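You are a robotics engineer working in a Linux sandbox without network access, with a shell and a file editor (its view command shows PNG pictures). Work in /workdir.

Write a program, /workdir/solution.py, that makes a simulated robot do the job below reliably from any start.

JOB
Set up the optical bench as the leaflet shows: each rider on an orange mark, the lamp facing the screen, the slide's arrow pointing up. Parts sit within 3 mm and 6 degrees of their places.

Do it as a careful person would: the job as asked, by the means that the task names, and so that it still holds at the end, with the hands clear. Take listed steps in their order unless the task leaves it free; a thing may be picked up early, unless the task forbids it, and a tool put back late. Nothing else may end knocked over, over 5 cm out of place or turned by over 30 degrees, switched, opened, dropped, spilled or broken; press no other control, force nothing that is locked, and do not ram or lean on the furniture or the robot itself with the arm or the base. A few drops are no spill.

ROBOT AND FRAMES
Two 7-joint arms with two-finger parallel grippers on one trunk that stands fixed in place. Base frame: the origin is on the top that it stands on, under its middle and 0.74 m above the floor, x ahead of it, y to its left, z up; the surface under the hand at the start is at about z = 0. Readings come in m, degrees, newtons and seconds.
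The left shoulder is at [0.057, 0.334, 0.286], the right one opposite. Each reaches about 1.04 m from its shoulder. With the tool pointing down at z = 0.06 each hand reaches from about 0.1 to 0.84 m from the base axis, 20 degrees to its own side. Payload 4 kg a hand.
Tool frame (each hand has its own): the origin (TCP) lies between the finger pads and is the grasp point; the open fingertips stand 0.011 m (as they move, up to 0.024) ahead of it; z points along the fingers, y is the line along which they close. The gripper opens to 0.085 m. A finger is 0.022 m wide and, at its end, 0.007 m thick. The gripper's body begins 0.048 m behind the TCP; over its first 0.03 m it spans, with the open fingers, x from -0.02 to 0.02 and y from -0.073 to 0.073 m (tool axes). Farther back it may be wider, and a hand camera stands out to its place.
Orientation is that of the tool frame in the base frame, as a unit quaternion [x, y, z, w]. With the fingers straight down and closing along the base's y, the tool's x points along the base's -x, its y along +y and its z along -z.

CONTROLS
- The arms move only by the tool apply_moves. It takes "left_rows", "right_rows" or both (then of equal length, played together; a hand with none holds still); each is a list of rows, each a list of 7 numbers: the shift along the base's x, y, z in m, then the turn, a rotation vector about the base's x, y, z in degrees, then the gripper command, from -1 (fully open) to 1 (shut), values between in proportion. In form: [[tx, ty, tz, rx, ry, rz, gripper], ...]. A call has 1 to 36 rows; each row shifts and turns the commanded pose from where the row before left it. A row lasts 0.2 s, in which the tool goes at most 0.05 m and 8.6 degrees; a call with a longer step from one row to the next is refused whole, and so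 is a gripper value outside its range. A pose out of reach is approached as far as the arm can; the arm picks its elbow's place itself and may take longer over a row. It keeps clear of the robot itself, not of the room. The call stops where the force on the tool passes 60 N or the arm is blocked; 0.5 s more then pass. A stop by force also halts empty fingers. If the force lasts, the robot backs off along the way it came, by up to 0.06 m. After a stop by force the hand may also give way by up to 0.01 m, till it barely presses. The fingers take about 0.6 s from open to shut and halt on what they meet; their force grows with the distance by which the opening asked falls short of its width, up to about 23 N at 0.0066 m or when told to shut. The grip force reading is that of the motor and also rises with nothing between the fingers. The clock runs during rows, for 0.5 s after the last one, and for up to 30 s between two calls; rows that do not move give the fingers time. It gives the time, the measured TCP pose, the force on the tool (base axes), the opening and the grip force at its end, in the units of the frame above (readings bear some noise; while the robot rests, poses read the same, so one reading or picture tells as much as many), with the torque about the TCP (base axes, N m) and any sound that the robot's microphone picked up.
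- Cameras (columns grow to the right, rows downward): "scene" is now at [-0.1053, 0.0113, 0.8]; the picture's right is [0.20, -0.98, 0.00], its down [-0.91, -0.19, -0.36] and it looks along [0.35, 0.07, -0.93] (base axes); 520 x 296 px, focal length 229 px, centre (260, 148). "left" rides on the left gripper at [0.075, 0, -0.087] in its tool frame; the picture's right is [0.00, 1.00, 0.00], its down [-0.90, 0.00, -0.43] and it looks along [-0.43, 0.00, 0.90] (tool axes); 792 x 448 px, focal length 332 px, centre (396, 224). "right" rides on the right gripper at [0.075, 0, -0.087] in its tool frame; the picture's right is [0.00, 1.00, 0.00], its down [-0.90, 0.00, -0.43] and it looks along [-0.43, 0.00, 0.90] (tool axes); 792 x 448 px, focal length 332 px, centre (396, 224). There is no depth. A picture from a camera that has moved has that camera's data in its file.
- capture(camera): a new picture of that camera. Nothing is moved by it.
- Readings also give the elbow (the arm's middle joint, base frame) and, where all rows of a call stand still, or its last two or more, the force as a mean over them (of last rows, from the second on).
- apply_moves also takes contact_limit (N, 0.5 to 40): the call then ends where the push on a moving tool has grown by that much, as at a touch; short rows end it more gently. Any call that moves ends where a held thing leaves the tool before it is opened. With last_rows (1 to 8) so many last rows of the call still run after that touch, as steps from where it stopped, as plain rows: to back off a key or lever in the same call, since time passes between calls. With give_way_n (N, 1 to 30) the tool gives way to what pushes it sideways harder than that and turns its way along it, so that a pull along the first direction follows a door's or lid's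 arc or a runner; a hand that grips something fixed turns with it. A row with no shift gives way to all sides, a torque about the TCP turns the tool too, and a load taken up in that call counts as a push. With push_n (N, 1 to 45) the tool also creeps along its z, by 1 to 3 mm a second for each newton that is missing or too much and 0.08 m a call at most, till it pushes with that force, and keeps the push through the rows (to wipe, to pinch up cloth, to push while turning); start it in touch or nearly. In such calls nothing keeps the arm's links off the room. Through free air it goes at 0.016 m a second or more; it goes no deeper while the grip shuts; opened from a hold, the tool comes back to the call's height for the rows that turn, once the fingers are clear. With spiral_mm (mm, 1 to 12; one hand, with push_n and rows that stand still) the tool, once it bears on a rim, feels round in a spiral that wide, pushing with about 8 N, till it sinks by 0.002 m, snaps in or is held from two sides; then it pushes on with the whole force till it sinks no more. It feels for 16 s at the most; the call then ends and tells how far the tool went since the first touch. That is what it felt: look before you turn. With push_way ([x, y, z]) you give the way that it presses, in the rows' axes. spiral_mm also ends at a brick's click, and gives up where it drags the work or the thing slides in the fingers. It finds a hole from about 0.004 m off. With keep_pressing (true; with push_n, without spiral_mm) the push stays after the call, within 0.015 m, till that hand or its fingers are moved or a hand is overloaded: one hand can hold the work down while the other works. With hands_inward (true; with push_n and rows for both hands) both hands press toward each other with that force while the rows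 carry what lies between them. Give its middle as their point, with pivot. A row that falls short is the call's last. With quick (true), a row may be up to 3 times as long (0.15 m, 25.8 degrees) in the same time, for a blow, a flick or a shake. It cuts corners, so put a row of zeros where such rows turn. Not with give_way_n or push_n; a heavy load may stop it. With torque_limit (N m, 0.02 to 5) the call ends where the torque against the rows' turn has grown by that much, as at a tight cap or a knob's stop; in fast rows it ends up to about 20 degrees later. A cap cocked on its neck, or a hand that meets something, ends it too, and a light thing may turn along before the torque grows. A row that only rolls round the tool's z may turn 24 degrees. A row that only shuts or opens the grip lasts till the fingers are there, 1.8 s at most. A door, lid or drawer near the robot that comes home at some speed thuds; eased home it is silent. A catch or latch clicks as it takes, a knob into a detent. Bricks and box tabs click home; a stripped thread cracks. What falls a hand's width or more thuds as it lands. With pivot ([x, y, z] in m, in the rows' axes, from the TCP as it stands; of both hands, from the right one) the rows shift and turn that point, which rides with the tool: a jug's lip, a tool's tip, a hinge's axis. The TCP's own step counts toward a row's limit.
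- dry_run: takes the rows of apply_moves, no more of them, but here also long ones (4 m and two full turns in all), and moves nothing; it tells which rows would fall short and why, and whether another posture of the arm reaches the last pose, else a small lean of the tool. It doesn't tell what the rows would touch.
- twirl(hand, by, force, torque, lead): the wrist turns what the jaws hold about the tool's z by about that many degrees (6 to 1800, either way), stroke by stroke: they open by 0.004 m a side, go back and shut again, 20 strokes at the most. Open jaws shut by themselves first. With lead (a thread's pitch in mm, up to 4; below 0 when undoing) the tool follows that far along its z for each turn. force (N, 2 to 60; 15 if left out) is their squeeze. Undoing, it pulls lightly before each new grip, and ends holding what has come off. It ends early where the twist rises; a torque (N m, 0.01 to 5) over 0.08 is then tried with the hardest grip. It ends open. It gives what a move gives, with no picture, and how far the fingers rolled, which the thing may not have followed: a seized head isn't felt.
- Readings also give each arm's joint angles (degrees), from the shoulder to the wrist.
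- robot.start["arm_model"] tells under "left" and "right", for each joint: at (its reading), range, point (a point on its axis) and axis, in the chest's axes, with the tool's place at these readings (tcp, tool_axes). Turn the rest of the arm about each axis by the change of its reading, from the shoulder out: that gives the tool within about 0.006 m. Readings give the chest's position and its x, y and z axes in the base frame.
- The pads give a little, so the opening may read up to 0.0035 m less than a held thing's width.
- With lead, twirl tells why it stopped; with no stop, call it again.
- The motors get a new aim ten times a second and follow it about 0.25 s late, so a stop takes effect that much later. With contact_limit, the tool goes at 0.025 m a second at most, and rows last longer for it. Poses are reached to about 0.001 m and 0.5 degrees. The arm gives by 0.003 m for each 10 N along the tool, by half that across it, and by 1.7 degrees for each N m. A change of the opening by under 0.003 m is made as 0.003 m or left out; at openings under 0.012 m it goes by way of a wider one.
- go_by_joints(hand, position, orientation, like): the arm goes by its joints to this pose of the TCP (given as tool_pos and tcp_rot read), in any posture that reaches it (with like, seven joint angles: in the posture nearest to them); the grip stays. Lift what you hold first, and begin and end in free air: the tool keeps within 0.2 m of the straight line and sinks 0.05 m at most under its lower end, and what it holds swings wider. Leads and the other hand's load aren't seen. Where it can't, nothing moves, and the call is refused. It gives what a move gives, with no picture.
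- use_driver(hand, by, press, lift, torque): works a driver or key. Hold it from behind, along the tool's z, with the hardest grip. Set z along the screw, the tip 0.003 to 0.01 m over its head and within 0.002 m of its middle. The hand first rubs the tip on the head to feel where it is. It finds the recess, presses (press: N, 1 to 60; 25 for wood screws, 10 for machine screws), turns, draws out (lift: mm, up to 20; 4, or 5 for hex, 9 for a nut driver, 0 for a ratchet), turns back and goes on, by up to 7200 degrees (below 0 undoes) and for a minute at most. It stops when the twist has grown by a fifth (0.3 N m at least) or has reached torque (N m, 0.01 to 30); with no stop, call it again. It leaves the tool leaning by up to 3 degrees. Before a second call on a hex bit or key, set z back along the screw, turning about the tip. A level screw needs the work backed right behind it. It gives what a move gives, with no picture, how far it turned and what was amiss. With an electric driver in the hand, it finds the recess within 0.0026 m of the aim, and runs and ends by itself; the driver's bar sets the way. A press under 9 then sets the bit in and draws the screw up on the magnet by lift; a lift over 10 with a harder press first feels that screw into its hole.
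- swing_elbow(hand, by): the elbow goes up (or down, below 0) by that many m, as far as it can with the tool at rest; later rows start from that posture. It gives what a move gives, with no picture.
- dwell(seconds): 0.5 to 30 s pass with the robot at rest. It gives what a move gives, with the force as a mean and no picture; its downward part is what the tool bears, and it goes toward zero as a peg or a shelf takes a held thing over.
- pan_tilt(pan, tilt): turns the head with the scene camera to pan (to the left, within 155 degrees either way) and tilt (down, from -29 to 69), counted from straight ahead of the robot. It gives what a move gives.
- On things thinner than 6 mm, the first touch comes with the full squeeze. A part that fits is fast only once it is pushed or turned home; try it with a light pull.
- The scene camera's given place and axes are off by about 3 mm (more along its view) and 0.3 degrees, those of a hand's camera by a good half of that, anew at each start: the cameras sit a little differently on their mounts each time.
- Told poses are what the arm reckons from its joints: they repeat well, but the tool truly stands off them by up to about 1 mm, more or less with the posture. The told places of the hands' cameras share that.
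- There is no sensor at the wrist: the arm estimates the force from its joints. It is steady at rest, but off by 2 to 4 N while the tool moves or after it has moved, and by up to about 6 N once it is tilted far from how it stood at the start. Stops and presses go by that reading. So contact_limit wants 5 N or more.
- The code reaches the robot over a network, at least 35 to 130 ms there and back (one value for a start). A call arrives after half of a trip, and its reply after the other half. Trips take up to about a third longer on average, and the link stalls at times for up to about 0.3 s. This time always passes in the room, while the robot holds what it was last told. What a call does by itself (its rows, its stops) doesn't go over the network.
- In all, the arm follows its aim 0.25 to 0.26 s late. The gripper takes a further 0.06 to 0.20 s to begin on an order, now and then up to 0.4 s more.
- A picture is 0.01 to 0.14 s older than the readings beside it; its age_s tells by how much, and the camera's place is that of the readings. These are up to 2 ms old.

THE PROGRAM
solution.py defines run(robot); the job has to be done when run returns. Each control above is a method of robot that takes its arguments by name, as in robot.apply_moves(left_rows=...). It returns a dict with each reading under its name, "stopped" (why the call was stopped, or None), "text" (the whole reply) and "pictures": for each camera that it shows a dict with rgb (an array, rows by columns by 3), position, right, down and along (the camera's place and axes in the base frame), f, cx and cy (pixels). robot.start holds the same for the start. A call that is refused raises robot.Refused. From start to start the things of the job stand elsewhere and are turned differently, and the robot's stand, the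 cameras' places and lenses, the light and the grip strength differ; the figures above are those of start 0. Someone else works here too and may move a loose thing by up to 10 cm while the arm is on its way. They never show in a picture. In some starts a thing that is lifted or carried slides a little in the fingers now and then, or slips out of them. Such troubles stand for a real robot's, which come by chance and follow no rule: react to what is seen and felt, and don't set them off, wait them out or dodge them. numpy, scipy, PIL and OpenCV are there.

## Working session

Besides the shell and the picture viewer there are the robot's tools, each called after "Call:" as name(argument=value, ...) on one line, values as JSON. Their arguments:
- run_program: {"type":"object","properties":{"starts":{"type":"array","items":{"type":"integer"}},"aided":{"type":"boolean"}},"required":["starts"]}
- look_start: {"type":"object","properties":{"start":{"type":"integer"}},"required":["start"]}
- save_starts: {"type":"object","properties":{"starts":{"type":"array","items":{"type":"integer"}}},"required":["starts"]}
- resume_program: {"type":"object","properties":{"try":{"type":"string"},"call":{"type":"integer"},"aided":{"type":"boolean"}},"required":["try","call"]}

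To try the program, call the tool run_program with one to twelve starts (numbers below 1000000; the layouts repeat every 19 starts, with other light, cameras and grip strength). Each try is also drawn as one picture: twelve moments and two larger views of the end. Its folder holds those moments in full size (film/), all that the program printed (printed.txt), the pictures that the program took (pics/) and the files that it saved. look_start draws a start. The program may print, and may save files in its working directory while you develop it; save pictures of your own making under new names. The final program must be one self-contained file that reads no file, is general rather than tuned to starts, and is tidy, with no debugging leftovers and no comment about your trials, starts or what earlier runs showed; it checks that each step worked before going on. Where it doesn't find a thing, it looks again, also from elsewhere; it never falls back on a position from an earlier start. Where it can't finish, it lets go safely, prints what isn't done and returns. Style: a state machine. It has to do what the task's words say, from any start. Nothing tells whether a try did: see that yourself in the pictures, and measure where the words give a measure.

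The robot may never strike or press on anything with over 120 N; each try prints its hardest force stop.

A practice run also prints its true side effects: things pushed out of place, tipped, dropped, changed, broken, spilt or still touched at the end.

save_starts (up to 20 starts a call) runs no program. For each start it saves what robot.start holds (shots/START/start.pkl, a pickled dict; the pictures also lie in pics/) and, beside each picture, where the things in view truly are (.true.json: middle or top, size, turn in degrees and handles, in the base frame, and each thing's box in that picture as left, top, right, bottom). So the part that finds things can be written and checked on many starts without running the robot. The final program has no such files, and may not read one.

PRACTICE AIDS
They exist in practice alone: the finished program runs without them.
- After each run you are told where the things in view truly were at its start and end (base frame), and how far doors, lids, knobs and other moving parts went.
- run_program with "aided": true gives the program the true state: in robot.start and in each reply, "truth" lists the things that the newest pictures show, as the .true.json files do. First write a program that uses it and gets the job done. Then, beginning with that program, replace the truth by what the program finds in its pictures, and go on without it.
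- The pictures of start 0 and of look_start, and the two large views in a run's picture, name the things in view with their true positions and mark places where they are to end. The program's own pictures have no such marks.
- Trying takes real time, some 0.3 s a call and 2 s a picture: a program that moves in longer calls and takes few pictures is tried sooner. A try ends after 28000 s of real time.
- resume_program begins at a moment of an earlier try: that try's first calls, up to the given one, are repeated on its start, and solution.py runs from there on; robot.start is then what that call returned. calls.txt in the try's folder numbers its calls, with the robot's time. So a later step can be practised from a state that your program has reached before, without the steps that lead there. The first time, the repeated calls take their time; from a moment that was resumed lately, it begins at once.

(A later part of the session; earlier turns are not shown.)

```bash
cd /workdir && cat src/e_planning.py
```

```text
# ---------------------------------------------------------------- planning

TRAVEL_FLOOR = 0.105
TRAVEL_MARGIN = 0.025
BACK_OFF = 0.045
DOWNWARD = turn(Y, 180)
CAMERA_PLACE = np.array([0.075, 0, -0.087])
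REST = {hand: pose((0.17, 0.46 * SIDE[hand], 0.40)) @ DOWNWARD for hand in HANDS}


def clearance(points, obstacles, radius=0.0, floor=0.0):
    """The least distance of each row of points, or of balls round them, from the obstacles and a level floor."""
    least = points[..., 2].min(-1) - floor
    flat = points.reshape(-1, 3)
    middle, half = (flat.max(0) + flat.min(0)) / 2, (flat.max(0) - flat.min(0)) / 2
    for body in obstacles:
        local, axes = carry(inverse(body.pose), middle), np.abs(body.pose[:3, :3])
        if np.max(np.maximum(body.shape.low - local, local - body.shape.high) - half @ axes) < 0.03 + radius:
            least = np.minimum(least, body.distance(points, 0.03 + radius).min(-1))
    return least - radius


def arm_clearance(hand, joints, obstacles):
    elbows, wrists, tools = arm_at(hand, joints)
    limbs = [(shoulder(hand), elbows, (0.6, 0.8)), (elbows, wrists, (0, 0.2, 0.4, 0.6, 0.8)),
             (wrists, tools[:, :3, 3], (0, 0.18, 0.36))]
    balls = np.stack([start + (end - start) * share for start, end, shares in limbs for share in shares], 1)
    return clearance(balls, obstacles, LIMB_RADIUS)


def best_postures(hand, tools, obstacles, joints_now):
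    """One easy posture that serves for all of these tool poses: its joint angles at each, and its cost."""
    joints = np.array([postures(hand, tool) for tool in tools])
    room = joint_room(joints).min(0)
    usable = (room[:, [0, 1, 2, 4, 5, 6]].min(1) > 9) & (room[:, 3] > 2.5)
    usable &= np.abs(np.diff(joints, axis=0)).max((0, 2), initial=0) < 45
    costs = np.tile(SWIVELS, 4) ** 2 * 0.5 + np.sum(ramp(room, 25, 5) ** 2, 1) * 0.6
    costs += length(joints[0] - joints_now) / 350
    for k in sorted(np.nonzero(usable)[0], key=lambda k: costs[k])[:8]:
        if arm_clearance(hand, joints[:, k], obstacles).min() > 0.015:
            return joints[:, k], costs[k]
    return None, np.inf


def lean(tool):
    """How far the fingers point away from straight down, in degrees."""
    return np.arccos(np.clip(-tool[2, 2], -1, 1)) / DEG


def lean_cost(tool):
    return (lean(tool) / 60) ** 2


def seating_cost(tool):
    """Leaning costs, and so does a camera that hangs too low to look down on the seat."""
    return lean_cost(tool) + 2 * ramp(tool[2, :3] @ CAMERA_PLACE, 0.03, -0.02)


def backed(tool, distance):
    return tool @ pose((0, 0, -distance))


def bite(shape, tool, width):
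    """How deep the part's faces lie within the outline of both pads."""
    points = carry(inverse(tool), np.vstack([shape.edge_points[0], shape.skin]))
    across, behind = np.abs(points[:, 0]), finger_advance(width) - points[:, 2]
    depth = np.minimum.reduce([11 * MM - across, behind, 37 * MM - behind, (behind - across + 8.5 * MM) * 0.7])
    return min(np.max(depth[np.abs(points[:, 1] * side - width / 2) < 0.7 * MM], initial=0) for side in (-1, 1))


@dataclass(eq=False)
class Grasp:
    """The tool's pose in a part's frame, the part's width there, and a cost."""
    tool: np.ndarray
    width: float
    cost: float


@lru_cache(maxsize=None)
def grasps(name):
    kind, found = KINDS[name], []
    for point, axis, width, cost in kind.pinches:
        frame, width = facing(np.array(point) * MM, np.cross(axis, X if abs(axis[0]) < 0.5 else Y), axis), width * MM
        for angle, roll in itertools.product(range(0, 360, 15), (0, 180)):
            for depth in (12 * MM, 6 * MM):
                tool = frame @ turn(Y, angle) @ turn(Z, roll) @ pose((0, 0, depth - finger_advance(width)))
                opened = carry(tool, hand_points(min(width + 8 * MM, OPEN)))
                if kind.shape.distance(opened).min() > 1.5 * MM:
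                    found.append(Grasp(tool, width, cost + 0.2 * (depth < 10 * MM)))
    return found


@dataclass(eq=False)
class Visit:
    """How one hand comes to a part and leaves it: open by way of hover and above, shut by way of raised."""
    hand: str
    tool: np.ndarray
    width: float
    opening: float
    hover: np.ndarray
    above: np.ndarray
    raised: np.ndarray
    joints: np.ndarray = None
    cost: float = 0.0

    def poses(self):
        return [self.above, self.hover, self.tool, self.raised]


def open_hand_room(tool, width, part, obstacles, margin):
    """The widest useful opening at which the hand reaches the tool pose, and how near it passes other things."""
    path = np.array([backed(tool, distance) for distance in (0, 0.008, 0.018, 0.03, BACK_OFF)])
    for gap in (10 * MM, 6.5 * MM, 4 * MM):
        opening = min(width + 2 * gap, OPEN)
        points = carry(path, hand_points(opening))
        least = clearance(points, obstacles, floor=-1).min()
        if least > margin + (gap > 5 * MM) * MM and part.distance(points).min() > 1.5 * MM:
            return opening, least, gap
    return None, 0, 0


def plan_visit(hand, part, tool, width, obstacles, joints_now, margin):
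    """A Visit to the part with the tool at this pose, or None if something is in the way or out of reach."""
    shut, hover = hand_points(width), backed(tool, BACK_OFF)
    low = min(carry(part.pose, part.shape.corners)[:, 2].min(), carry(tool, shut)[:, 2].min())
    rise = max(TRAVEL_FLOOR - low, KINDS[part.name].depth + 0.035)
    above = shifted(hover, Z * max(TRAVEL_FLOOR - carry(hover, shut)[:, 2].min(), 0.03))
    visit = Visit(hand, tool, width, OPEN, hover, above, shifted(tool, Z * rise))
    if not (joint_room(postures(hand, tool)).min(1) > 2.5).any() or carry(tool, shut)[:, 2].min() < 0:
        return None
    things = [body for body in obstacles if body.name not in SUPPORTS]
    supports = [body for body in obstacles if body.name in SUPPORTS]
    visit.opening, least, gap = open_hand_room(tool, width, part, things, margin)
    if visit.opening is None:
        return None
    opened, lifts = hand_points(visit.opening), np.arange(0, rise, 0.012)
    upward = np.array([between(hover, above, share) for share in (0.25, 0.5, 0.75, 1)])
    touching = np.vstack([carry(tool, shut), carry(tool, opened), carry(backed(tool, 0.015), opened), carry(hover, opened)])
    least = min(least, clearance(carry(tool, shut) + lifts[:, None, None] * Z, things, floor=-1).min(),
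                clearance(carry(upward, opened), obstacles + [part]).min())
    if least < margin or clearance(touching, supports) < 0.2 * MM:
        return None
    if clearance(carry(part.pose, part.shape.skin) + lifts[3:, None, None] * Z, things).min() < 0:
        return None
    if min(clearance(carry(visit.raised, shut), things), clearance(carry(above, opened), things)) < 3 * margin:
        return None
    visit.joints, cost = best_postures(hand, visit.poses(), obstacles, joints_now)
    visit.cost = cost + 1.5 * ramp(least, 0.014, 0) ** 2 + (10 * MM - gap) * 80
    return None if visit.joints is None else visit


def clear_of_floor(tool, width, obstacles):
    """The tool pose, slid up along the pads as far as it takes for the fingers to stay above the floor."""
    tips = [hand_points(opening) for opening in (width, min(width + 8 * MM, OPEN))]
    tips = carry(tool, np.vstack([points[points[:, 2] > -0.01] for points in tips]))
    upward = Z - tool[:3, 1] * tool[2, 1]
    lack = np.max(floor_under(tips, obstacles, 0) - tips[:, 2]) + 1.0 * MM
    return shifted(tool, upward * max(0, lack) / max(upward[2], 0.1))


def takings(parts, obstacles):
    """The part, tool pose, width and cost of each grasp that bites well enough on the parts as they lie."""
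    for part in parts:
        for grasp in grasps(part.name):
            tool = part.pose @ grasp.tool
            if lean(tool) < 92:
                tool = clear_of_floor(tool, grasp.width, obstacles)
                depth = bite(part.shape, inverse(part.pose) @ tool, grasp.width)
                if depth > 1.3 * MM:
                    yield part, tool, grasp.width, grasp.cost + lean_cost(tool) + 3 * ramp(depth, 6 * MM, 1 * MM)


def cheapest(options, extra):
    """From (least cost, option) pairs, the result of extra(option) whose cost in all is lowest."""
    best, lowest = None, np.inf
    for cost, option in sorted(options, key=lambda pair: pair[0]):
        if cost > lowest - 0.35:
            break
        result = extra(option)
        if result is not None and cost + result[0] < lowest:
            best, lowest = result[1], cost + result[0]
    return best, lowest


class Planner:
    """Plans for one step of the job, among the things as they are known now."""

    def __init__(self, things, goal, joints, shunned):
        self.things, self.goal, self.joints, self.shunned = things, goal, joints, shunned

    def grudge(self, hand, tool, within=0.02):
        """A cost for tool poses like those at which this hand has already failed."""
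        return 2 * sum(side == hand and angle_between(tool, other) < 35 and apart(tool, other) < within
                       for side, other in self.shunned)

    def obstacles(self, hand, without=None):
        resting = rest_posture(OTHER[hand])
        other = arm_bodies(OTHER[hand], resting, REST[OTHER[hand]]) + [Body("hand", hand_at(OPEN), REST[OTHER[hand]])]
        return [body for body in self.things if body is not without] + KEEP_OUT + other

    def placings(self, held):
        """The ways to name the held part's pose that serve alike, each with the tool pose that seats it."""
        for twin in KINDS[held.name].relabellings():
            tool = self.goal @ inverse(held.pose @ twin)
            if lean(tool) < 97:
                yield held.at(held.pose @ twin, held.hand), tool

    def placing(self, held, width, margin, joints=None, without=None):
        """The cost, the held part and the Visit of the best way to seat it, or None."""
        joints, obstacles = self.joints[held.hand] if joints is None else joints, self.obstacles(held.hand, without)
        ways = [(body, plan_visit(held.hand, body.at(self.goal), tool, width, obstacles, joints, margin))
                for body, tool in self.placings(held)]
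        ways = [(visit.cost + seating_cost(visit.tool) + self.grudge(held.hand, visit.tool), body, visit)
                for body, visit in ways if visit]
        return min(ways, key=lambda way: way[0], default=None)

    def picking(self, parts, margin):
        """The part to take and the Visit to it; straight to its seat if that can be, else by way of the other hand."""
        def visit(hand, part, tool, width):
            found = plan_visit(hand, part, tool, width, self.obstacles(hand, part), self.joints[hand], margin)
            return found, part.at(inverse(tool) @ part.pose, hand)

        def direct(option):
            found, held = visit(*option[:4])
            seating = found and self.placing(held, found.width, margin, found.joints[-1], option[1])
            return (found.cost + seating[0] - option[4], (option[1], found)) if seating else None

        def passed_on(option):
            found, held = visit(*option[:4])
            meeting = found and self.hand_over(held, found.width, margin, option[1])
            return (found.cost, (option[1], found)) if meeting else None

        options = []
        for part, tool, width, cost in takings(parts, self.things):
            seating = min((seating_cost(t) for _, t in self.placings(part.at(inverse(tool) @ part.pose))), default=np.inf)
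            options += [(cost + self.grudge(hand, tool), (hand, part, tool, width, seating)) for hand in HANDS]
        best, cost = cheapest([(cost + o[4], o) for cost, o in options if cost + o[4] < 12], direct)
        if cost > 8:
            other, other_cost = cheapest(options, passed_on)
            best = other if other_cost + 4 < cost else best
        return best

    def laying(self, held, width):
        """The Visit that lays the held part as flat as can be on a free spot of the table, or None."""
        obstacles, options = self.obstacles(held.hand), []
        for yaw, pitch in itertools.product(range(0, 360, 45), range(-75, 76, 15)):
            tool = turn(Z, yaw) @ turn(Y, pitch) @ DOWNWARD
            corners = carry(tool @ held.pose, held.shape.corners)
            low = min(corners[:, 2].min(), carry(tool, hand_points(width))[:, 2].min() - MM)
            fall = carry(tool, held.middle)[2] - low
            for x, y in itertools.product(np.arange(0.15, 0.5, 0.05), np.arange(-0.5, 0.55, 0.05)):
                step = np.array([x, y, -low])
                cost = fall * 100 + lean_cost(tool) + abs(x - 0.3) * 3 + self.grudge(held.hand, shifted(tool, step), 0.08)
                options.append((cost, (shifted(tool, step), corners + step)))

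        def visit(option):
            tool, corners = option
            found = clearance(corners, obstacles, floor=-1) > 0.025 and plan_visit(
                held.hand, held.at(tool @ held.pose), tool, width, obstacles, self.joints[held.hand], 3 * MM)
            return (0, found) if found else None

        return cheapest(options, visit)[0]

    def hand_over(self, held, width, margin, without=None):
        """The giver's tool pose and joint angles, and the taker's Visit, for a grip that lets the taker seat the part."""
        taker, own = OTHER[held.hand], []
        for opening, back in itertools.product((width, min(width + 0.014, OPEN)), (0, 0.02, BACK_OFF)):
            own.append(Body("hand", hand_at(opening), pose((0, 0, -back * (opening > width)))))

        def meeting(grasp):
            tool = held.pose @ grasp.tool
            opening, least, _ = open_hand_room(tool, grasp.width, held, own, margin + 1.5 * MM)
            taken = held.at(inverse(grasp.tool), taker)
            seating = opening and self.placing(taken, grasp.width, margin, None, without)
            found = seating and self.meeting_place(held, width, tool, grasp.width, opening, without)
            return (found[0] + seating[2].cost + ramp(least, 0.012, 0), found[1]) if found else None

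        options = [(grasp.cost + seating_cost(tool), grasp) for grasp in grasps(held.name)
                   for _, tool in self.placings(held.at(inverse(grasp.tool)))]
        return cheapest(options, meeting)[0]

    def meeting_place(self, held, width, relative, taken_width, opening, without):
        giver, taker = held.hand, OTHER[held.hand]
        things = [body for body in self.things if body is not without] + KEEP_OUT
        pair = facing(held.middle, relative[:3, 2] - Z, relative[:3, 2] + Z + 0.01 * X)
        level = facing((0, 0, 0), Y * SIDE[giver], -Z)

        def arms(place):
            given = place @ inverse(pair)
            tool = given @ relative
            visit = Visit(taker, tool, taken_width, opening, backed(tool, BACK_OFF), backed(tool, 2 * BACK_OFF), tool)
            own, own_cost = best_postures(giver, [given, backed(given, 0.07)], things, self.joints[giver])
            if own is None:
                return None
            arm = arm_bodies(giver, own[0], given)
            visit.joints, cost = best_postures(taker, visit.poses(), things + arm, self.joints[taker])
            points = [carry(given, hand_points(width)), carry(visit.above, hand_points(opening)), carry(tool, hand_points(opening))]
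            if visit.joints is None or clearance(np.vstack(points), things, floor=TRAVEL_FLOOR) < TRAVEL_MARGIN:
                return None
            return own_cost + cost, (own_cost + cost, (given, own[0], visit))

        places = [(abs(pitch) / 60 + abs(yaw) / 60 + abs(y) * 3 + z + 1, pose((x, y, z)) @ turn(Z, yaw) @ turn(Y, pitch) @ level)
                  for x, y, z in itertools.product((0.28, 0.36), (0, -0.12, 0.12), (0.22, 0.32))
                  for pitch in range(-120, 121, 30) for yaw in (0, -30, 30)]
        return cheapest(places, arms)[0]


@lru_cache(maxsize=None)
def rest_posture(hand):
    return best_postures(hand, [REST[hand]], [], np.array([0, 20, 0, 90, 0, 70, 140]))[0][0]


def viewpoints(hand, target, mount, obstacles, joints_now):
    """The cost, tool pose and joint angles of ways for the hand's camera to look at the target, the cheapest first."""
    found, points = [], hand_points(OPEN)[::3]
    for bearing, height in itertools.product(range(0, 360, 20), (22, 36, 50)):
        way, choices = spin(Z * bearing * DEG) @ spin(-Y * height * DEG) @ X, []
        for distance, roll in itertools.product((0.17, 0.21, 0.26, 0.33), (1, -1)):
            tool = facing(target + way * distance, -way, Z * roll) @ turn(X, -7) @ inverse(mount)
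            if (joint_room(postures(hand, tool)).min(1) > 2.5).any():
                if clearance(carry(tool, points), obstacles, floor=TRAVEL_FLOOR - TRAVEL_MARGIN) > TRAVEL_MARGIN:
                    joints, cost = best_postures(hand, [tool], obstacles, joints_now)
                    choices += [] if joints is None else [(cost + 6 * distance, tool, joints[0])]
        found += sorted(choices, key=lambda choice: choice[0])[:1]
    return sorted(found, key=lambda choice: choice[0])


def plan_route(hand, joints, tool, goal_joints, load, obstacles, trail, attempt):
    """Postures, the last being the goal, between which the arm can swing its joints straight; or None.

    load: points of the hand and what it holds, in the tool frame. trail: postures that the arm came by.
    attempt: each one after the first tries other ways.
    """
    offset = tool[:3, 3] - arm_at(hand, joints)[2][0, :3, 3]

    def room(rows, offsets):
        tools = arm_at(hand, rows)[2]
        tools[:, :3, 3] += offsets
        least = clearance(carry(tools, load), obstacles, floor=TRAVEL_FLOOR - TRAVEL_MARGIN)
        return np.minimum(least, arm_clearance(hand, rows, obstacles)), tools[:, :3, 3]

    @lru_cache(maxsize=None)
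    def free(first, second):
        shares = np.linspace(0, 1, 3 + int(np.abs(stops[second] - stops[first]).max() / 2.5))[:, None]
        least, places = room(stops[first] + (stops[second] - stops[first]) * shares, (1 - shares) * offset * (first == 0))
        needed = np.full(len(least), TRAVEL_MARGIN)
        for end in [0] * (first == 0) + [-1] * (second == 1):
            needed = np.minimum(needed, least[end] - 2 * MM + 0.15 * length(places - places[end]))
        chord = unit(places[-1] - places[0])
        straying = length(np.cross(places - places[0], chord)).max()
        return (least >= needed).all() and straying < 0.16 and places[:, 2].min() > places[[0, -1], 2].min() - 0.035

    stops, random = [joints, goal_joints, rest_posture(hand), *trail], np.random.default_rng(attempt)
    if not attempt and free(0, 1):
        return [goal_joints]
    hub = np.array([0.3, 0.2 * SIDE[hand], 0.33])
    for share, pull, scatter in itertools.product((0, 0.25, 0.5, 0.75, 1), (0, 0.4, 0.9), (0, 0.05, 0.1)):
        blend = joints + (goal_joints - joints) * share + random.normal(size=7) * scatter * attempt * 80
        passed = arm_at(hand, blend)[2][0]
        step = (hub - passed[:3, 3]) * pull + Z * (0.05 + scatter) + random.normal(size=3) * (scatter, scatter, 0)
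        choices = postures(hand, shifted(passed, step))
        stops.append(choices[length(choices - blend).argmin()])
    stops[2:] = [stop for stop in stops[2:] if joint_room(stop).min() > 6 and room(stop, 0)[0][0] > TRAVEL_MARGIN]
    spans = length(np.array(stops)[:, None] - np.array(stops)) ** 1.15 + 40 + attempt * 30 * random.random((len(stops),) * 2)
    spans[0, 1] = np.inf
    for _ in range(300):
        spent, before = csgraph.dijkstra(np.where(np.isinf(spans), 0, spans), indices=0, return_predecessors=True)
        if np.isinf(spent[1]):
            break
        path = [1]
        while path[0] != 0:
            path.insert(0, int(before[path[0]]))
        blocked = next((leg for leg in zip(path, path[1:]) if not free(*leg)), None)
        if blocked is None:
            return [stops[k] for k in path[1:]]
        spans[blocked] = np.inf
    return None
```

```bash
cd /workdir && cut -c1-215 runs/014_start1/log.txt | grep -v "TRIM\|RELEASE\|CHOOSE\|loose" | sed -e 's/ at mark /@/; s/doubt.*rail s/rail s/' | awk '/^ *[0-9]+ +(stack|follow)/{print substr($0,1,130);next}{print}' | head -150
```

```text
    0 SURVEY None call 0
    0 SEARCH None call 0
  104    stock True seated [] missing [] marks [-170.6  -95.6   19.7  170.1] ['leaflet', 'clutter', 'clutter', 'board', 'board', 'wall', 'wall']
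  110    visit left w 22 open 42 lean 15 cost 0.5 margin 3.0 p=[310.8 421.7  71.3] r=[179.9  15.2  88.4] 
  110 APPROACH rider@1 call 16
  127    follow [19] rider None sup 0.97 match 0.82 shown 92 moved [ 0.2 -0.6 -0.2] 0.1 [rider err [ 0.9 -0.1 -1.6] yaw 0.4 tilt 0
  129    follow [19, 21] rider None sup 0.95 match 0.85 shown 187 moved [ 0.  -0.1 -0.2] 0.2 [rider err [ 1.  -0.2 -1.8] yaw 0.4 t
  129 GRASP rider@1 call 21
  140    follow [27] rider left sup 0.96 match 0.35 shown 76 moved [ 1.1 -0.1  5.4] 1.0 [rider err [ 1.1 -0.5 -1. ] yaw 0.4 tilt 1
  140    width 22.0
  140 CARRY rider@1 call 27
  152    visit left w 22 open 42 lean 14 cost 0.1 margin 3.0 p=[395.1 199.2  85.1] r=[180.   14.   42.1] obs
  152 ALIGN rider@1 call 31
  154    follow [32, 33] rider left sup 0.76 match 0.40 shown 171 moved [-0.1 -0.1  0.1] 0.4 [rider err [ 0.7 -0.1 -1.7] yaw 0.4 t
  154    stack [32, 33] rel p=[-0.7  0.1 80.1] r=[ 0.1 -0.3  0.2] rail s0.61/0.94 rider s0.60/0.94 [rail err [ 1.9  0.  -0.5] yaw 
  162    follow [36, 37] rider left sup 0.79 match 0.47 shown 193 moved [-0.3 -0.   0.6] 0.5 [rider err [ 0.9 -0.4 -2.1] yaw 0.3 t
  162    stack [36, 37] rel p=[-0.7 -0.  16.4] r=[-0.   0.9  0.2] rail s0.80/0.91 rider s0.73/0.81 [rail err [ 1.4  0.  -0.3] yaw 
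  162 INSERT rider@1 call 37
  170    follow [40, 41] rider left sup 0.72 match 0.50 shown 185 moved [-0.1 -0.   0.1] 0.3 [rider err [ 1.3 -0.6 -1.5] yaw -0.1 
  170    stack [40, 41] rel p=[-0.6  0.2 -0.1] r=[ 0.1  0.1 -0.3] rail s0.83/0.79 rider s0.72/0.80 [rail err [ 1.5 -0.2 -0.3] yaw 
  175 CHECK rider@1 call 44
  176    stack [45, 46] rel p=[-0.9  0.5 -0.1] r=[0.2 0.2 0.2] rail s0.83/0.96 rider s0.73/0.92 [rail err [ 1.6  0.  -0.3] yaw 0.2
  178    visit right w 22 open 42 lean 15 cost 0.3 margin 3.0 p=[222.3 327.5  71.2] r=[179.  -14.9  88.7] obs
  178 APPROACH rider@2 call 46
  186 SURVEY rider@2 call 51
  186 SEARCH rider@2 call 51
  248    stock True seated [0] missing [] marks [-170.6  -95.6   19.7  170.1] ['leaflet', 'clutter', 'clutter', 'board', 'board', 'wall', 'wall']
  251    visit right w 22 open 42 lean 14 cost 0.6 margin 3.0 p=[234.8 355.7  70.9] r=[178.9 -14.1  87.5] 
  251 APPROACH rider@2 call 69
  264    follow [73] rider None sup 0.92 match 0.78 shown 83 moved [-0.1 -1.2 -0. ] 0.2 [rider err [ 0.3  0.3 -2. ] yaw 0.2 tilt 1
  266    follow [73, 75] rider None sup 0.92 match 0.76 shown 163 moved [-0.6 -0.4  0.3] 0.4 [rider err [-0.3 -0.2 -1.7] yaw 0.2 t
  266 GRASP rider@2 call 75
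  276    follow [81] rider right sup 0.93 match 0.47 shown 57 moved [-0.1 -0.1 -0.4] 0.6 [rider err [-0.1 -0.2 -0.8] yaw 0.1 tilt 
  276    width 22.0
  276 CARRY rider@2 call 81
  287    visit right w 22 open 42 lean 14 cost 0.2 margin 3.0 p=[335.5 145.3  79. ] r=[180.  -14.5  42.2] obs
  287 ALIGN rider@2 call 83
  289    follow [84, 85] rider right sup 0.90 match 0.39 shown 152 moved [-0.1  0.   0.2] 0.2 [rider err [-0.7 -0.1 -1. ] yaw 0.2 
  289    stack [84, 85] rel p=[-0.2 -0.7 80.5] r=[-0.3 -0.1  0. ] rail s0.00/0.45 rider s0.86/0.93 [rail err [-0.   0.1  0. ] yaw 
  289    SETBACK the seat of the rider isn't seen
  289 RECOVER rider@2 call 85
  289 CARRY rider@2 call 85
  304    visit right w 22 open 42 lean 14 cost 0.0 margin 3.0 p=[334.6 145.4  75.7] r=[179.9 -14.4  42.2] obs
  304 ALIGN rider@2 call 88
  306    follow [89, 90] rider right sup 0.91 match 0.20 shown 183 moved [-0.2  0.   0.4] 0.3 [rider err [-0.6 -0.1 -0.9] yaw 0.3 
  306    stack [89, 90] rel p=[ 0.  -0.7 80.4] r=[-0.3  0.1  0.1] rail s0.29/0.45 rider s0.88/0.92 [rail err [-0.1  0.3 -0.2] yaw 
  312    follow [93, 94] rider right sup 0.87 match 0.41 shown 177 moved [-0.1 -0.   0.2] 0.2 [rider err [-0.6 -0.  -1.8] yaw 0.3 
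  312    stack [93, 94] rel p=[-0.5 -0.2 16.5] r=[ 0.1 -0.2  0.2] rail s0.37/0.91 rider s0.89/0.81 [rail err [-0.8  0.3  0. ] yaw 
  312 INSERT rider@2 call 94
  319    follow [97, 98] rider right sup 0.94 match 0.43 shown 153 moved [-0.2 -0.   0.4] 0.3 [rider err [-1.   0.3 -1.3] yaw 0.3 
  320    stack [97, 98] rel p=[ 0.3 -0.  -0.5] r=[0.1 0.  0.3] rail s0.67/0.85 rider s0.92/0.92 [rail err [-0.8  0.4  0.6] yaw 0.0
  324 CHECK rider@2 call 101
  325    stack [102, 103] rel p=[-0.3 -0.2 -0.4] r=[ 0.2  0.5 -0.1] rail s0.70/0.92 rider s0.93/0.92 [rail err [-0.3  0.2 -0. ] ya
  325    visit right w 22 open 42 lean 15 cost 0.2 margin 3.0 p=[308.1 325.4  72.3] r=[179.7 -14.9  88.2] obs
  325 APPROACH rider@3 call 103
  331    follow [106] rider None sup 0.97 match 0.74 shown 84 moved [-1.1 -1.  -0.5] 0.2 [rider err [ 0.2 -0.5 -1. ] yaw 0.3 tilt 
  333    follow [106, 108] rider None sup 0.98 match 0.76 shown 166 moved [ 0.  -0.2 -0.4] 0.1 [rider err [ 0.3 -0.7 -1.4] yaw 0.3
  333 GRASP rider@3 call 108
  343    follow [114] rider right sup 0.93 match 0.44 shown 57 moved [-0.6 -0.1 -0.7] 0.3 [rider err [-0.2 -0.4 -0.5] yaw -0.6 til
  343    width 22.0
  343 CARRY rider@3 call 114
  356    visit right w 22 open 42 lean 15 cost 0.3 margin 3.0 p=[249.7  68.7  75.4] r=[180.  -14.7  42.1] obs
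  356 ALIGN rider@3 call 116
  358    follow [117, 118] rider right sup 0.85 match 0.43 shown 164 moved [-0. -0.  0.] 0.1 [rider err [-0.7  0.4 -1.1] yaw -0.0 
  358    stack [117, 118] rel p=[ 0.8 -0.8 80.8] r=[ 0.1 -0.3 -0.2] rail s0.00/0.68 rider s0.79/0.93 [rail err [ 0.   0.4 -0.6] ya
  358    SETBACK the seat of the rider isn't seen
  358 RECOVER rider@3 call 118
  358 CARRY rider@3 call 118
  375    visit right w 22 open 42 lean 15 cost 0.0 margin 3.0 p=[250.   68.8  74.6] r=[179.9 -14.9  42.2] obs
  375 ALIGN rider@3 call 121
  376    follow [122, 123] rider right sup 0.95 match 0.34 shown 170 moved [-0.  -0.   0.1] 0.1 [rider err [-0.6  0.4 -1. ] yaw -0
  376    stack [122, 123] rel p=[ 0.6 -0.7 80.9] r=[ 0.1 -0.2 -0.2] rail s0.42/0.73 rider s0.94/0.93 [rail err [-0.1  0.4 -0.8] ya
  383    follow [126, 127] rider right sup 0.82 match 0.39 shown 158 moved [-1.1 -0.   4.7] 0.2 [rider err [-0.8  0.3 -0.3] yaw -0
  383    stack [126, 127] rel p=[-0.5 -0.1 10.2] r=[-0.1  0.6 -0.2] rail s0.61/0.90 rider s0.87/0.76 [rail err [-0.5  0.2 -0.1] ya
  386    follow [129, 130] rider right sup 0.90 match 0.39 shown 165 moved [-0.   0.   0.1] 0.1 [rider err [-1.3 -0.2 -1.5] yaw -0
  386    stack [129, 130] rel p=[ 0.1 -0.2 16.9] r=[-0.1 -0.2 -0.1] rail s0.58/0.91 rider s0.96/0.76 [rail err [-0.6 -0.  -0.1] ya
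  386 INSERT rider@3 call 130
  393    follow [133, 134] rider right sup 0.86 match 0.38 shown 144 moved [-0.2  0.   0.3] 0.3 [rider err [-1.  -0.1 -1.5] yaw 0.
  394    stack [133, 134] rel p=[-0.2  0.1 -0.3] r=[-0.1  0.2 -0. ] rail s0.61/0.93 rider s0.81/0.93 [rail err [-0.5  0.2  0.2] ya
  398 CHECK rider@3 call 137
  399    stack [138, 139] rel p=[-0.4  0.3 -0.3] r=[ 0.3  0.3 -0.1] rail s0.65/0.92 rider s0.86/0.92 [rail err [-0.1  0.4 -0.5] ya
  400    visit right w 22 open 42 lean 30 cost 0.2 margin 3.0 p=[225.  415.1  70.1] r=[179.5 -29.6  88.6] obs
  400 APPROACH rider@4 call 139
  407    follow [143] rider None sup 0.95 match 0.58 shown 72 moved [-0.6 -0.6  0.3] 0.1 [rider err [-0.3  0.4 -1.3] yaw 0.5 tilt 
  408    follow [143, 145] rider None sup 0.96 match 0.52 shown 144 moved [-0.2 -0.3  0.1] 0.1 [rider err [-0.5  0.1 -1.2] yaw 0.5
  408 GRASP rider@4 call 145
  419    follow [151] rider right sup 0.95 match 0.28 shown 35 moved [ 0.  -0.  -0.3] 0.2 [rider err [-0.6 -0.5 -1.6] yaw 0.4 tilt
  419    width 22.0
  419 CARRY rider@4 call 151
  439    visit right w 22 open 42 lean 30 cost 0.5 margin 3.0 p=[144.7 -26.5  74.6] r=[-180.   -29.8 -137.8] obs
  439 ALIGN rider@4 call 155
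  441    follow [156, 157] rider right sup 0.83 match 0.20 shown 124 moved [-1.1  0.   3. ] 1.6 [rider err [ 0.9 -0.4 -1.1] yaw -0
  441    stack [156, 157] rel p=[ 1.3 -1.9 77.6] r=[ 0.1 -1.5 -0.2] rail s0.28/0.90 rider s0.75/0.94 [rail err [ 1.6 -0.1 -0.9] ya
  447    follow [160, 161] rider right sup 0.95 match 0.34 shown 145 moved [-0.1 -0.   0.2] 0.1 [rider err [ 1.7  0.1 -1.9] yaw -0
  447    stack [160, 161] rel p=[ 0.6  0.7 16.8] r=[-0.  -0.1 -0.2] rail s0.02/0.95 rider s0.95/0.95 [rail err [ 1.7  0.1 -0.6] ya
  447 INSERT rider@4 call 161
  455    follow [164, 165] rider right sup 0.92 match 0.37 shown 171 moved [ 0. -0. -0.] 0.2 [rider err [ 1.8  0.7 -1.6] yaw 0.0 t
  455    stack [164, 165] rel p=[ 0.2  0.4 -0. ] r=[ 0.  -0.1 -0.2] rail s0.03/0.96 rider s0.85/0.95 [rail err [ 1.6  0.3 -0.4] ya
  460 CHECK rider@4 call 168
  461    stack [169, 170] rel p=[ 0.4  0.5 -0. ] r=[0.1 0.2 0. ] rail s0.09/0.97 rider s0.88/0.96 [rail err [ 1.6  0.2 -0.2] yaw 0
  463    visit left w 40 open 60 lean 15 cost 0.6 margin 3.0 p=[259.3 -65.6  35.8] r=[178.2 -14.9 146.8] obs
  463 APPROACH lamp@1 call 170
  480    follow [176] lamp None sup 0.62 match 0.92 shown 170 moved [ 1.1  1.5 -0.2] 0.2 [lamp err [ 1.3  0.3 -0.1] yaw 0.1 tilt 7
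  482    follow [176, 178] lamp None sup 0.63 match 0.91 shown 328 moved [ 0.1  0.  -0.3] 0.2 [lamp err [ 1.4  0.3 -0.4] yaw 0.0 t
  482 GRASP lamp@1 call 178
  493    follow [184] lamp left sup 0.74 match 0.91 shown 143 moved [ 0.  -0.   0.5] 0.3 [lamp err [ 1.7 -0.3 -1.7] yaw 0.2 tilt 7
  493    width 39.6
  493 CARRY lamp@1 call 184
  497    REFUSED go_by_joints it found no way there; nothing moved
  498    REFUSED go_by_joints it found no way there; nothing moved
  503    REFUSED go_by_joints it found no way there; nothing moved
  503    REFUSED go_by_joints it found no way there; nothing moved
  504    REFUSED go_by_joints it found no way there; nothing moved
  504    SETBACK no free way for the left arm
  504 RECOVER lamp@1 call 186
  504 CARRY lamp@1 call 186
  504    REFUSED go_by_joints it found no way there; nothing moved
  505    REFUSED go_by_joints it found no way there; nothing moved
  506    REFUSED go_by_joints it found no way there; nothing moved
  507    REFUSED go_by_joints it found no way there; nothing moved
  508    REFUSED go_by_joints it found no way there; nothing moved
  508    SETBACK no free way for the left arm
  508 RECOVER lamp@1 call 186
  508 CARRY lamp@1 call 186
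  509    REFUSED go_by_joints it found no way there; nothing moved
  510    REFUSED go_by_joints it found no way there; nothing moved
  511    REFUSED go_by_joints it found no way there; nothing moved
  512    REFUSED go_by_joints it found no way there; nothing moved
  513    REFUSED go_by_joints it found no way there; nothing moved
  513    SETBACK no free way for the left arm
  513 RECOVER lamp@1 call 186
  513 CARRY lamp@1 call 186
  513    REFUSED go_by_joints it found no way there; nothing moved
  515    REFUSED go_by_joints it found no way there; nothing moved
  516    REFUSED go_by_joints it found no way there; nothing moved
  517    REFUSED go_by_joints it found no way there; nothing moved
  517    REFUSED go_by_joints it found no way there; nothing moved
  517    SETBACK no free way for the left arm
  517 RECOVER lamp@1 call 186
  517 CARRY lamp@1 call 186
  518    REFUSED go_by_joints it found no way there; nothing moved
  519    REFUSED go_by_joints it found no way there; nothing moved
  520    REFUSED go_by_joints it found no way there; nothing moved
  521    REFUSED go_by_joints it found no way there; nothing moved
  522    REFUSED go_by_joints it found no way there; nothing moved
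  522    SETBACK no free way for the left arm
  522 RECOVER lamp@1 call 186
  522 CARRY lamp@1 call 186
  523    REFUSED go_by_joints it found no way there; nothing moved
  524    REFUSED go_by_joints it found no way there; nothing moved
```

```bash
cd /workdir && ls runs/014_start1 | grep -v pkl && sed -n '180,195p' runs/014_start1/calls.txt && cut -c1-215 runs/014_start1/log.txt | grep -v "TRIM\|RELEASE\|CHOOSE\|loose\|stack\|follow" | sed -e 's/ at mark /@/' | awk '{k=$2 $3 $4; if(k!=p || $2!="REFUSED")print; p=k}' | sed -n '58,220p' | cut -c1-130
```

```text
calls.txt
film
film.png
log.txt
pics
printed.txt
solution.py
180 543.3 s apply_moves
181 544.6 s apply_moves
182 546.2 s apply_moves
183 551.4 s apply_moves
184 551.5 s capture
185 555.4 s go_by_joints
186 559.6 s go_by_joints
187 578.8 s go_by_joints
188 583.3 s apply_moves
189 589.5 s apply_moves
190 590.8 s apply_moves
191 593.5 s apply_moves
192 596.3 s apply_moves
193 602.9 s go_by_joints
194 609.3 s go_by_joints
195 610.5 s apply_moves
  493    width 39.6
  493 CARRY lamp@1 call 184
  497    REFUSED go_by_joints it found no way there; nothing moved
  504    SETBACK no free way for the left arm
  504 RECOVER lamp@1 call 186
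  504 CARRY lamp@1 call 186
  504    REFUSED go_by_joints it found no way there; nothing moved
  508    SETBACK no free way for the left arm
  508 RECOVER lamp@1 call 186
  508 CARRY lamp@1 call 186
  509    REFUSED go_by_joints it found no way there; nothing moved
  513    SETBACK no free way for the left arm
  513 RECOVER lamp@1 call 186
  513 CARRY lamp@1 call 186
  513    REFUSED go_by_joints it found no way there; nothing moved
  517    SETBACK no free way for the left arm
  517 RECOVER lamp@1 call 186
  517 CARRY lamp@1 call 186
  518    REFUSED go_by_joints it found no way there; nothing moved
  522    SETBACK no free way for the left arm
  522 RECOVER lamp@1 call 186
  522 CARRY lamp@1 call 186
  523    REFUSED go_by_joints it found no way there; nothing moved
  526    SETBACK no free way for the left arm
  526 RECOVER lamp@1 call 186
  526 CARRY lamp@1 call 186
  526 SET_DOWN lamp@1 call 186
  542    STOPPED 189 apply_moves stopped in row 28 (left hand): the force on the tool changed by as much as was asked; the command
  546 SURVEY lamp@1 call 192
  546 SEARCH lamp@1 call 192
  617    stock True seated [0, 1, 2, 3] missing [] marks [-170.6  -95.6   19.7  170.1] ['leaflet', 'clutter', 'clutter', 'board', 
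  618    visit right w 56 open 76 lean 47 cost 0.9 margin 3.0 p=[ 284.7 -122.5   25.4] r=[179.6 -46.5 136. ] 
  618 APPROACH lamp@1 call 210
  637 GRASP lamp@1 call 217
  649    width 56.0
  649 CARRY lamp@1 call 223
  653    REFUSED go_by_joints it found no way there; nothing moved
  656    SETBACK no free way for the right arm
  656 RECOVER lamp@1 call 225
  656 CARRY lamp@1 call 225
  656    REFUSED go_by_joints it found no way there; nothing moved
  659    SETBACK no free way for the right arm
  659 RECOVER lamp@1 call 226
  659 CARRY lamp@1 call 226
  660    REFUSED go_by_joints it found no way there; nothing moved
  662    SETBACK no free way for the right arm
  662 RECOVER lamp@1 call 227
  662 CARRY lamp@1 call 227
  663    REFUSED go_by_joints it found no way there; nothing moved
  666    SETBACK no free way for the right arm
  666 RECOVER lamp@1 call 228
  666 CARRY lamp@1 call 228
  666    REFUSED go_by_joints it found no way there; nothing moved
  669    SETBACK no free way for the right arm
  669 RECOVER lamp@1 call 229
  669 CARRY lamp@1 call 229
  669    REFUSED go_by_joints it found no way there; nothing moved
  672    SETBACK no free way for the right arm
  672 RECOVER lamp@1 call 230
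  672 CARRY lamp@1 call 230
  672 SET_DOWN lamp@1 call 230
  688    STOPPED 233 apply_moves stopped in row 28 (right hand): the force on the tool changed by as much as was asked; the comman
  693 SURVEY lamp@1 call 236
  693 SEARCH lamp@1 call 236
  771    stock True seated [0, 1, 2, 3] missing [] marks [-170.6  -95.6   19.7  170.1] ['leaflet', 'clutter', 'clutter', 'board', 
  773    visit right w 56 open 76 lean 47 cost 0.4 margin 3.0 p=[ 300.8 -100.    25.1] r=[-179.7   46.8    0.6] 
  773 APPROACH lamp@1 call 255
  791 GRASP lamp@1 call 260
  804    width 56.4
  804 CARRY lamp@1 call 266
  804 HAND_OVER lamp@1 call 266
  859    SETBACK the lamp has shifted in the fingers
  859 RECOVER lamp@1 call 271
  861 CARRY lamp@1 call 272
  867    REFUSED go_by_joints it found no way there; nothing moved
  869    SETBACK no free way for the right arm
  869 RECOVER lamp@1 call 273
  869 CARRY lamp@1 call 273
  869    REFUSED go_by_joints it found no way there; nothing moved
  871    SETBACK no free way for the right arm
  871 RECOVER lamp@1 call 273
  871 CARRY lamp@1 call 273
  871    REFUSED go_by_joints it found no way there; nothing moved
  873    SETBACK no free way for the right arm
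  873 RECOVER lamp@1 call 273
  873 CARRY lamp@1 call 273
  874    REFUSED go_by_joints it found no way there; nothing moved
  876    SETBACK no free way for the right arm
  876 RECOVER lamp@1 call 273
  876 CARRY lamp@1 call 273
  876    REFUSED go_by_joints it found no way there; nothing moved
  878    SETBACK no free way for the right arm
  878 RECOVER lamp@1 call 273
  878 CARRY lamp@1 call 273
  878 SET_DOWN lamp@1 call 273
  898    STOPPED 277 apply_moves stopped in row 20 (right hand): the force on the tool changed by as much as was asked; the comman
  902 SURVEY lamp@1 call 280
  902 SEARCH lamp@1 call 280
  970    stock True seated [0, 1, 2, 3] missing [] marks [-170.6  -95.6   19.7  170.1] ['leaflet', 'clutter', 'clutter', 'board', 
  971    visit left w 40 open 48 lean 43 cost 2.0 margin 3.0 p=[ 302.4 -483.6   35.9] r=[144.6 -25.3 -27.7] 
  971 APPROACH lamp@1 call 297
  987 GRASP lamp@1 call 304
  996    width 40.0
  996 CARRY lamp@1 call 310
 1016    visit left w 40 open 60 lean 52 cost 0.6 margin 3.0 p=[391.1 213.  136.1] r=[-130.9  -21.4 -160.6] obs
 1016 ALIGN lamp@1 call 314
 1028 INSERT lamp@1 call 320
 1046 CHECK lamp@1 call 327
 1050    visit right w 60 open 80 lean 0 cost 0.4 margin 3.0 p=[ 487.6 -395.    70.5] r=[180.   -0.1 -79.6] obs
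 1050 APPROACH frame@2 call 329
 1061 GRASP frame@2 call 336
 1071    width 60.1
 1071 CARRY frame@2 call 342
 1084    visit right w 60 open 80 lean 0 cost 0.3 margin 3.0 p=[338.  147.8 122.6] r=[-180.     0.4   42.4] obs
 1084 ALIGN frame@2 call 345
 1091 INSERT frame@2 call 351
 1105 CHECK frame@2 call 358
 1736    visit right w 56 open 76 lean 23 cost 0.4 margin 3.0 p=[ 281.1 -414.9   32.8] r=[ 157.3   -1.5 -146.9] obs
 1736 APPROACH lens@3 call 360
 1760 GRASP lens@3 call 366
 1773    width 54.0
 1773 CARRY lens@3 call 372
 1773 HAND_OVER lens@3 call 372
 1866 CARRY lens@3 call 386
 1895    visit left w 56 open 76 lean 42 cost 0.4 margin 3.0 p=[256.9  70.  125.8] r=[-146.2   25.7   58.3] obs
 1895 ALIGN lens@3 call 392
 1904 INSERT lens@3 call 398
 1922 CHECK lens@3 call 405
 1924    visit left w 16 open 36 lean 0 cost 0.2 margin 3.0 p=[ 308.2 -241.7   63.1] r=[-179.8   -0.1   -0.1] obs
 1924 APPROACH clip@4 call 407
 1939 GRASP clip@4 call 416
 1953    width 16.0
 1953 CARRY clip@4 call 422
 1968    visit left w 16 open 36 lean 2 cost 0.2 margin 3.0 p=[141.8 -31.8 112.8] r=[-180.     2.2  -48. ] obs
 1968 ALIGN clip@4 call 425
 1978 INSERT clip@4 call 431
 1996 CHECK clip@4 call 438
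 1998    visit left w 3 open 23 lean 1 cost 0.3 margin 3.0 p=[401.  429.   72.6] r=[-179.8    0.7   88.2] obs
 1998 APPROACH slide@2 call 440
 2010 GRASP slide@2 call 448
 2021    width 2.8
 2021 CARRY slide@2 call 454
 2039    visit left w 3 open 23 lean 0 cost 0.5 margin 3.0 p=[338.7 146.2 145.7] r=[180.   -0.  -47.9] obs
 2039 ALIGN slide@2 call 457
 2046 INSERT slide@2 call 463
 2065 CHECK slide@2 call 470
 2067    visit left w 3 open 23 lean 1 cost 0.3 margin 3.0 p=[397.7 325.9  89.9] r=[-179.7    0.4   88.6] obs
 2067 APPROACH screen@4 call 472
 2077 GRASP screen@4 call 478
 2088    width 2.8
 2088 CARRY screen@4 call 484
 2105    visit left w 3 open 23 lean 0 cost 0.2 margin 3.0 p=[140.7 -31.7 157. ] r=[-180.    -0.4  -47.8] obs
 2105 ALIGN screen@4 call 488
 2112 INSERT screen@4 call 494
 2125 CHECK screen@4 call 501
 2126 SURVEY screen@4 call 503
 2126 SEARCH screen@4 call 503
 2130    SETBACK no free way for the left arm
 2130 RECOVER screen@4 call 503
 2130 SURVEY screen@4 call 503
 2130 SEARCH screen@4 call 503
 2133    SETBACK no free way for the left arm
 2133 RECOVER screen@4 call 503
```

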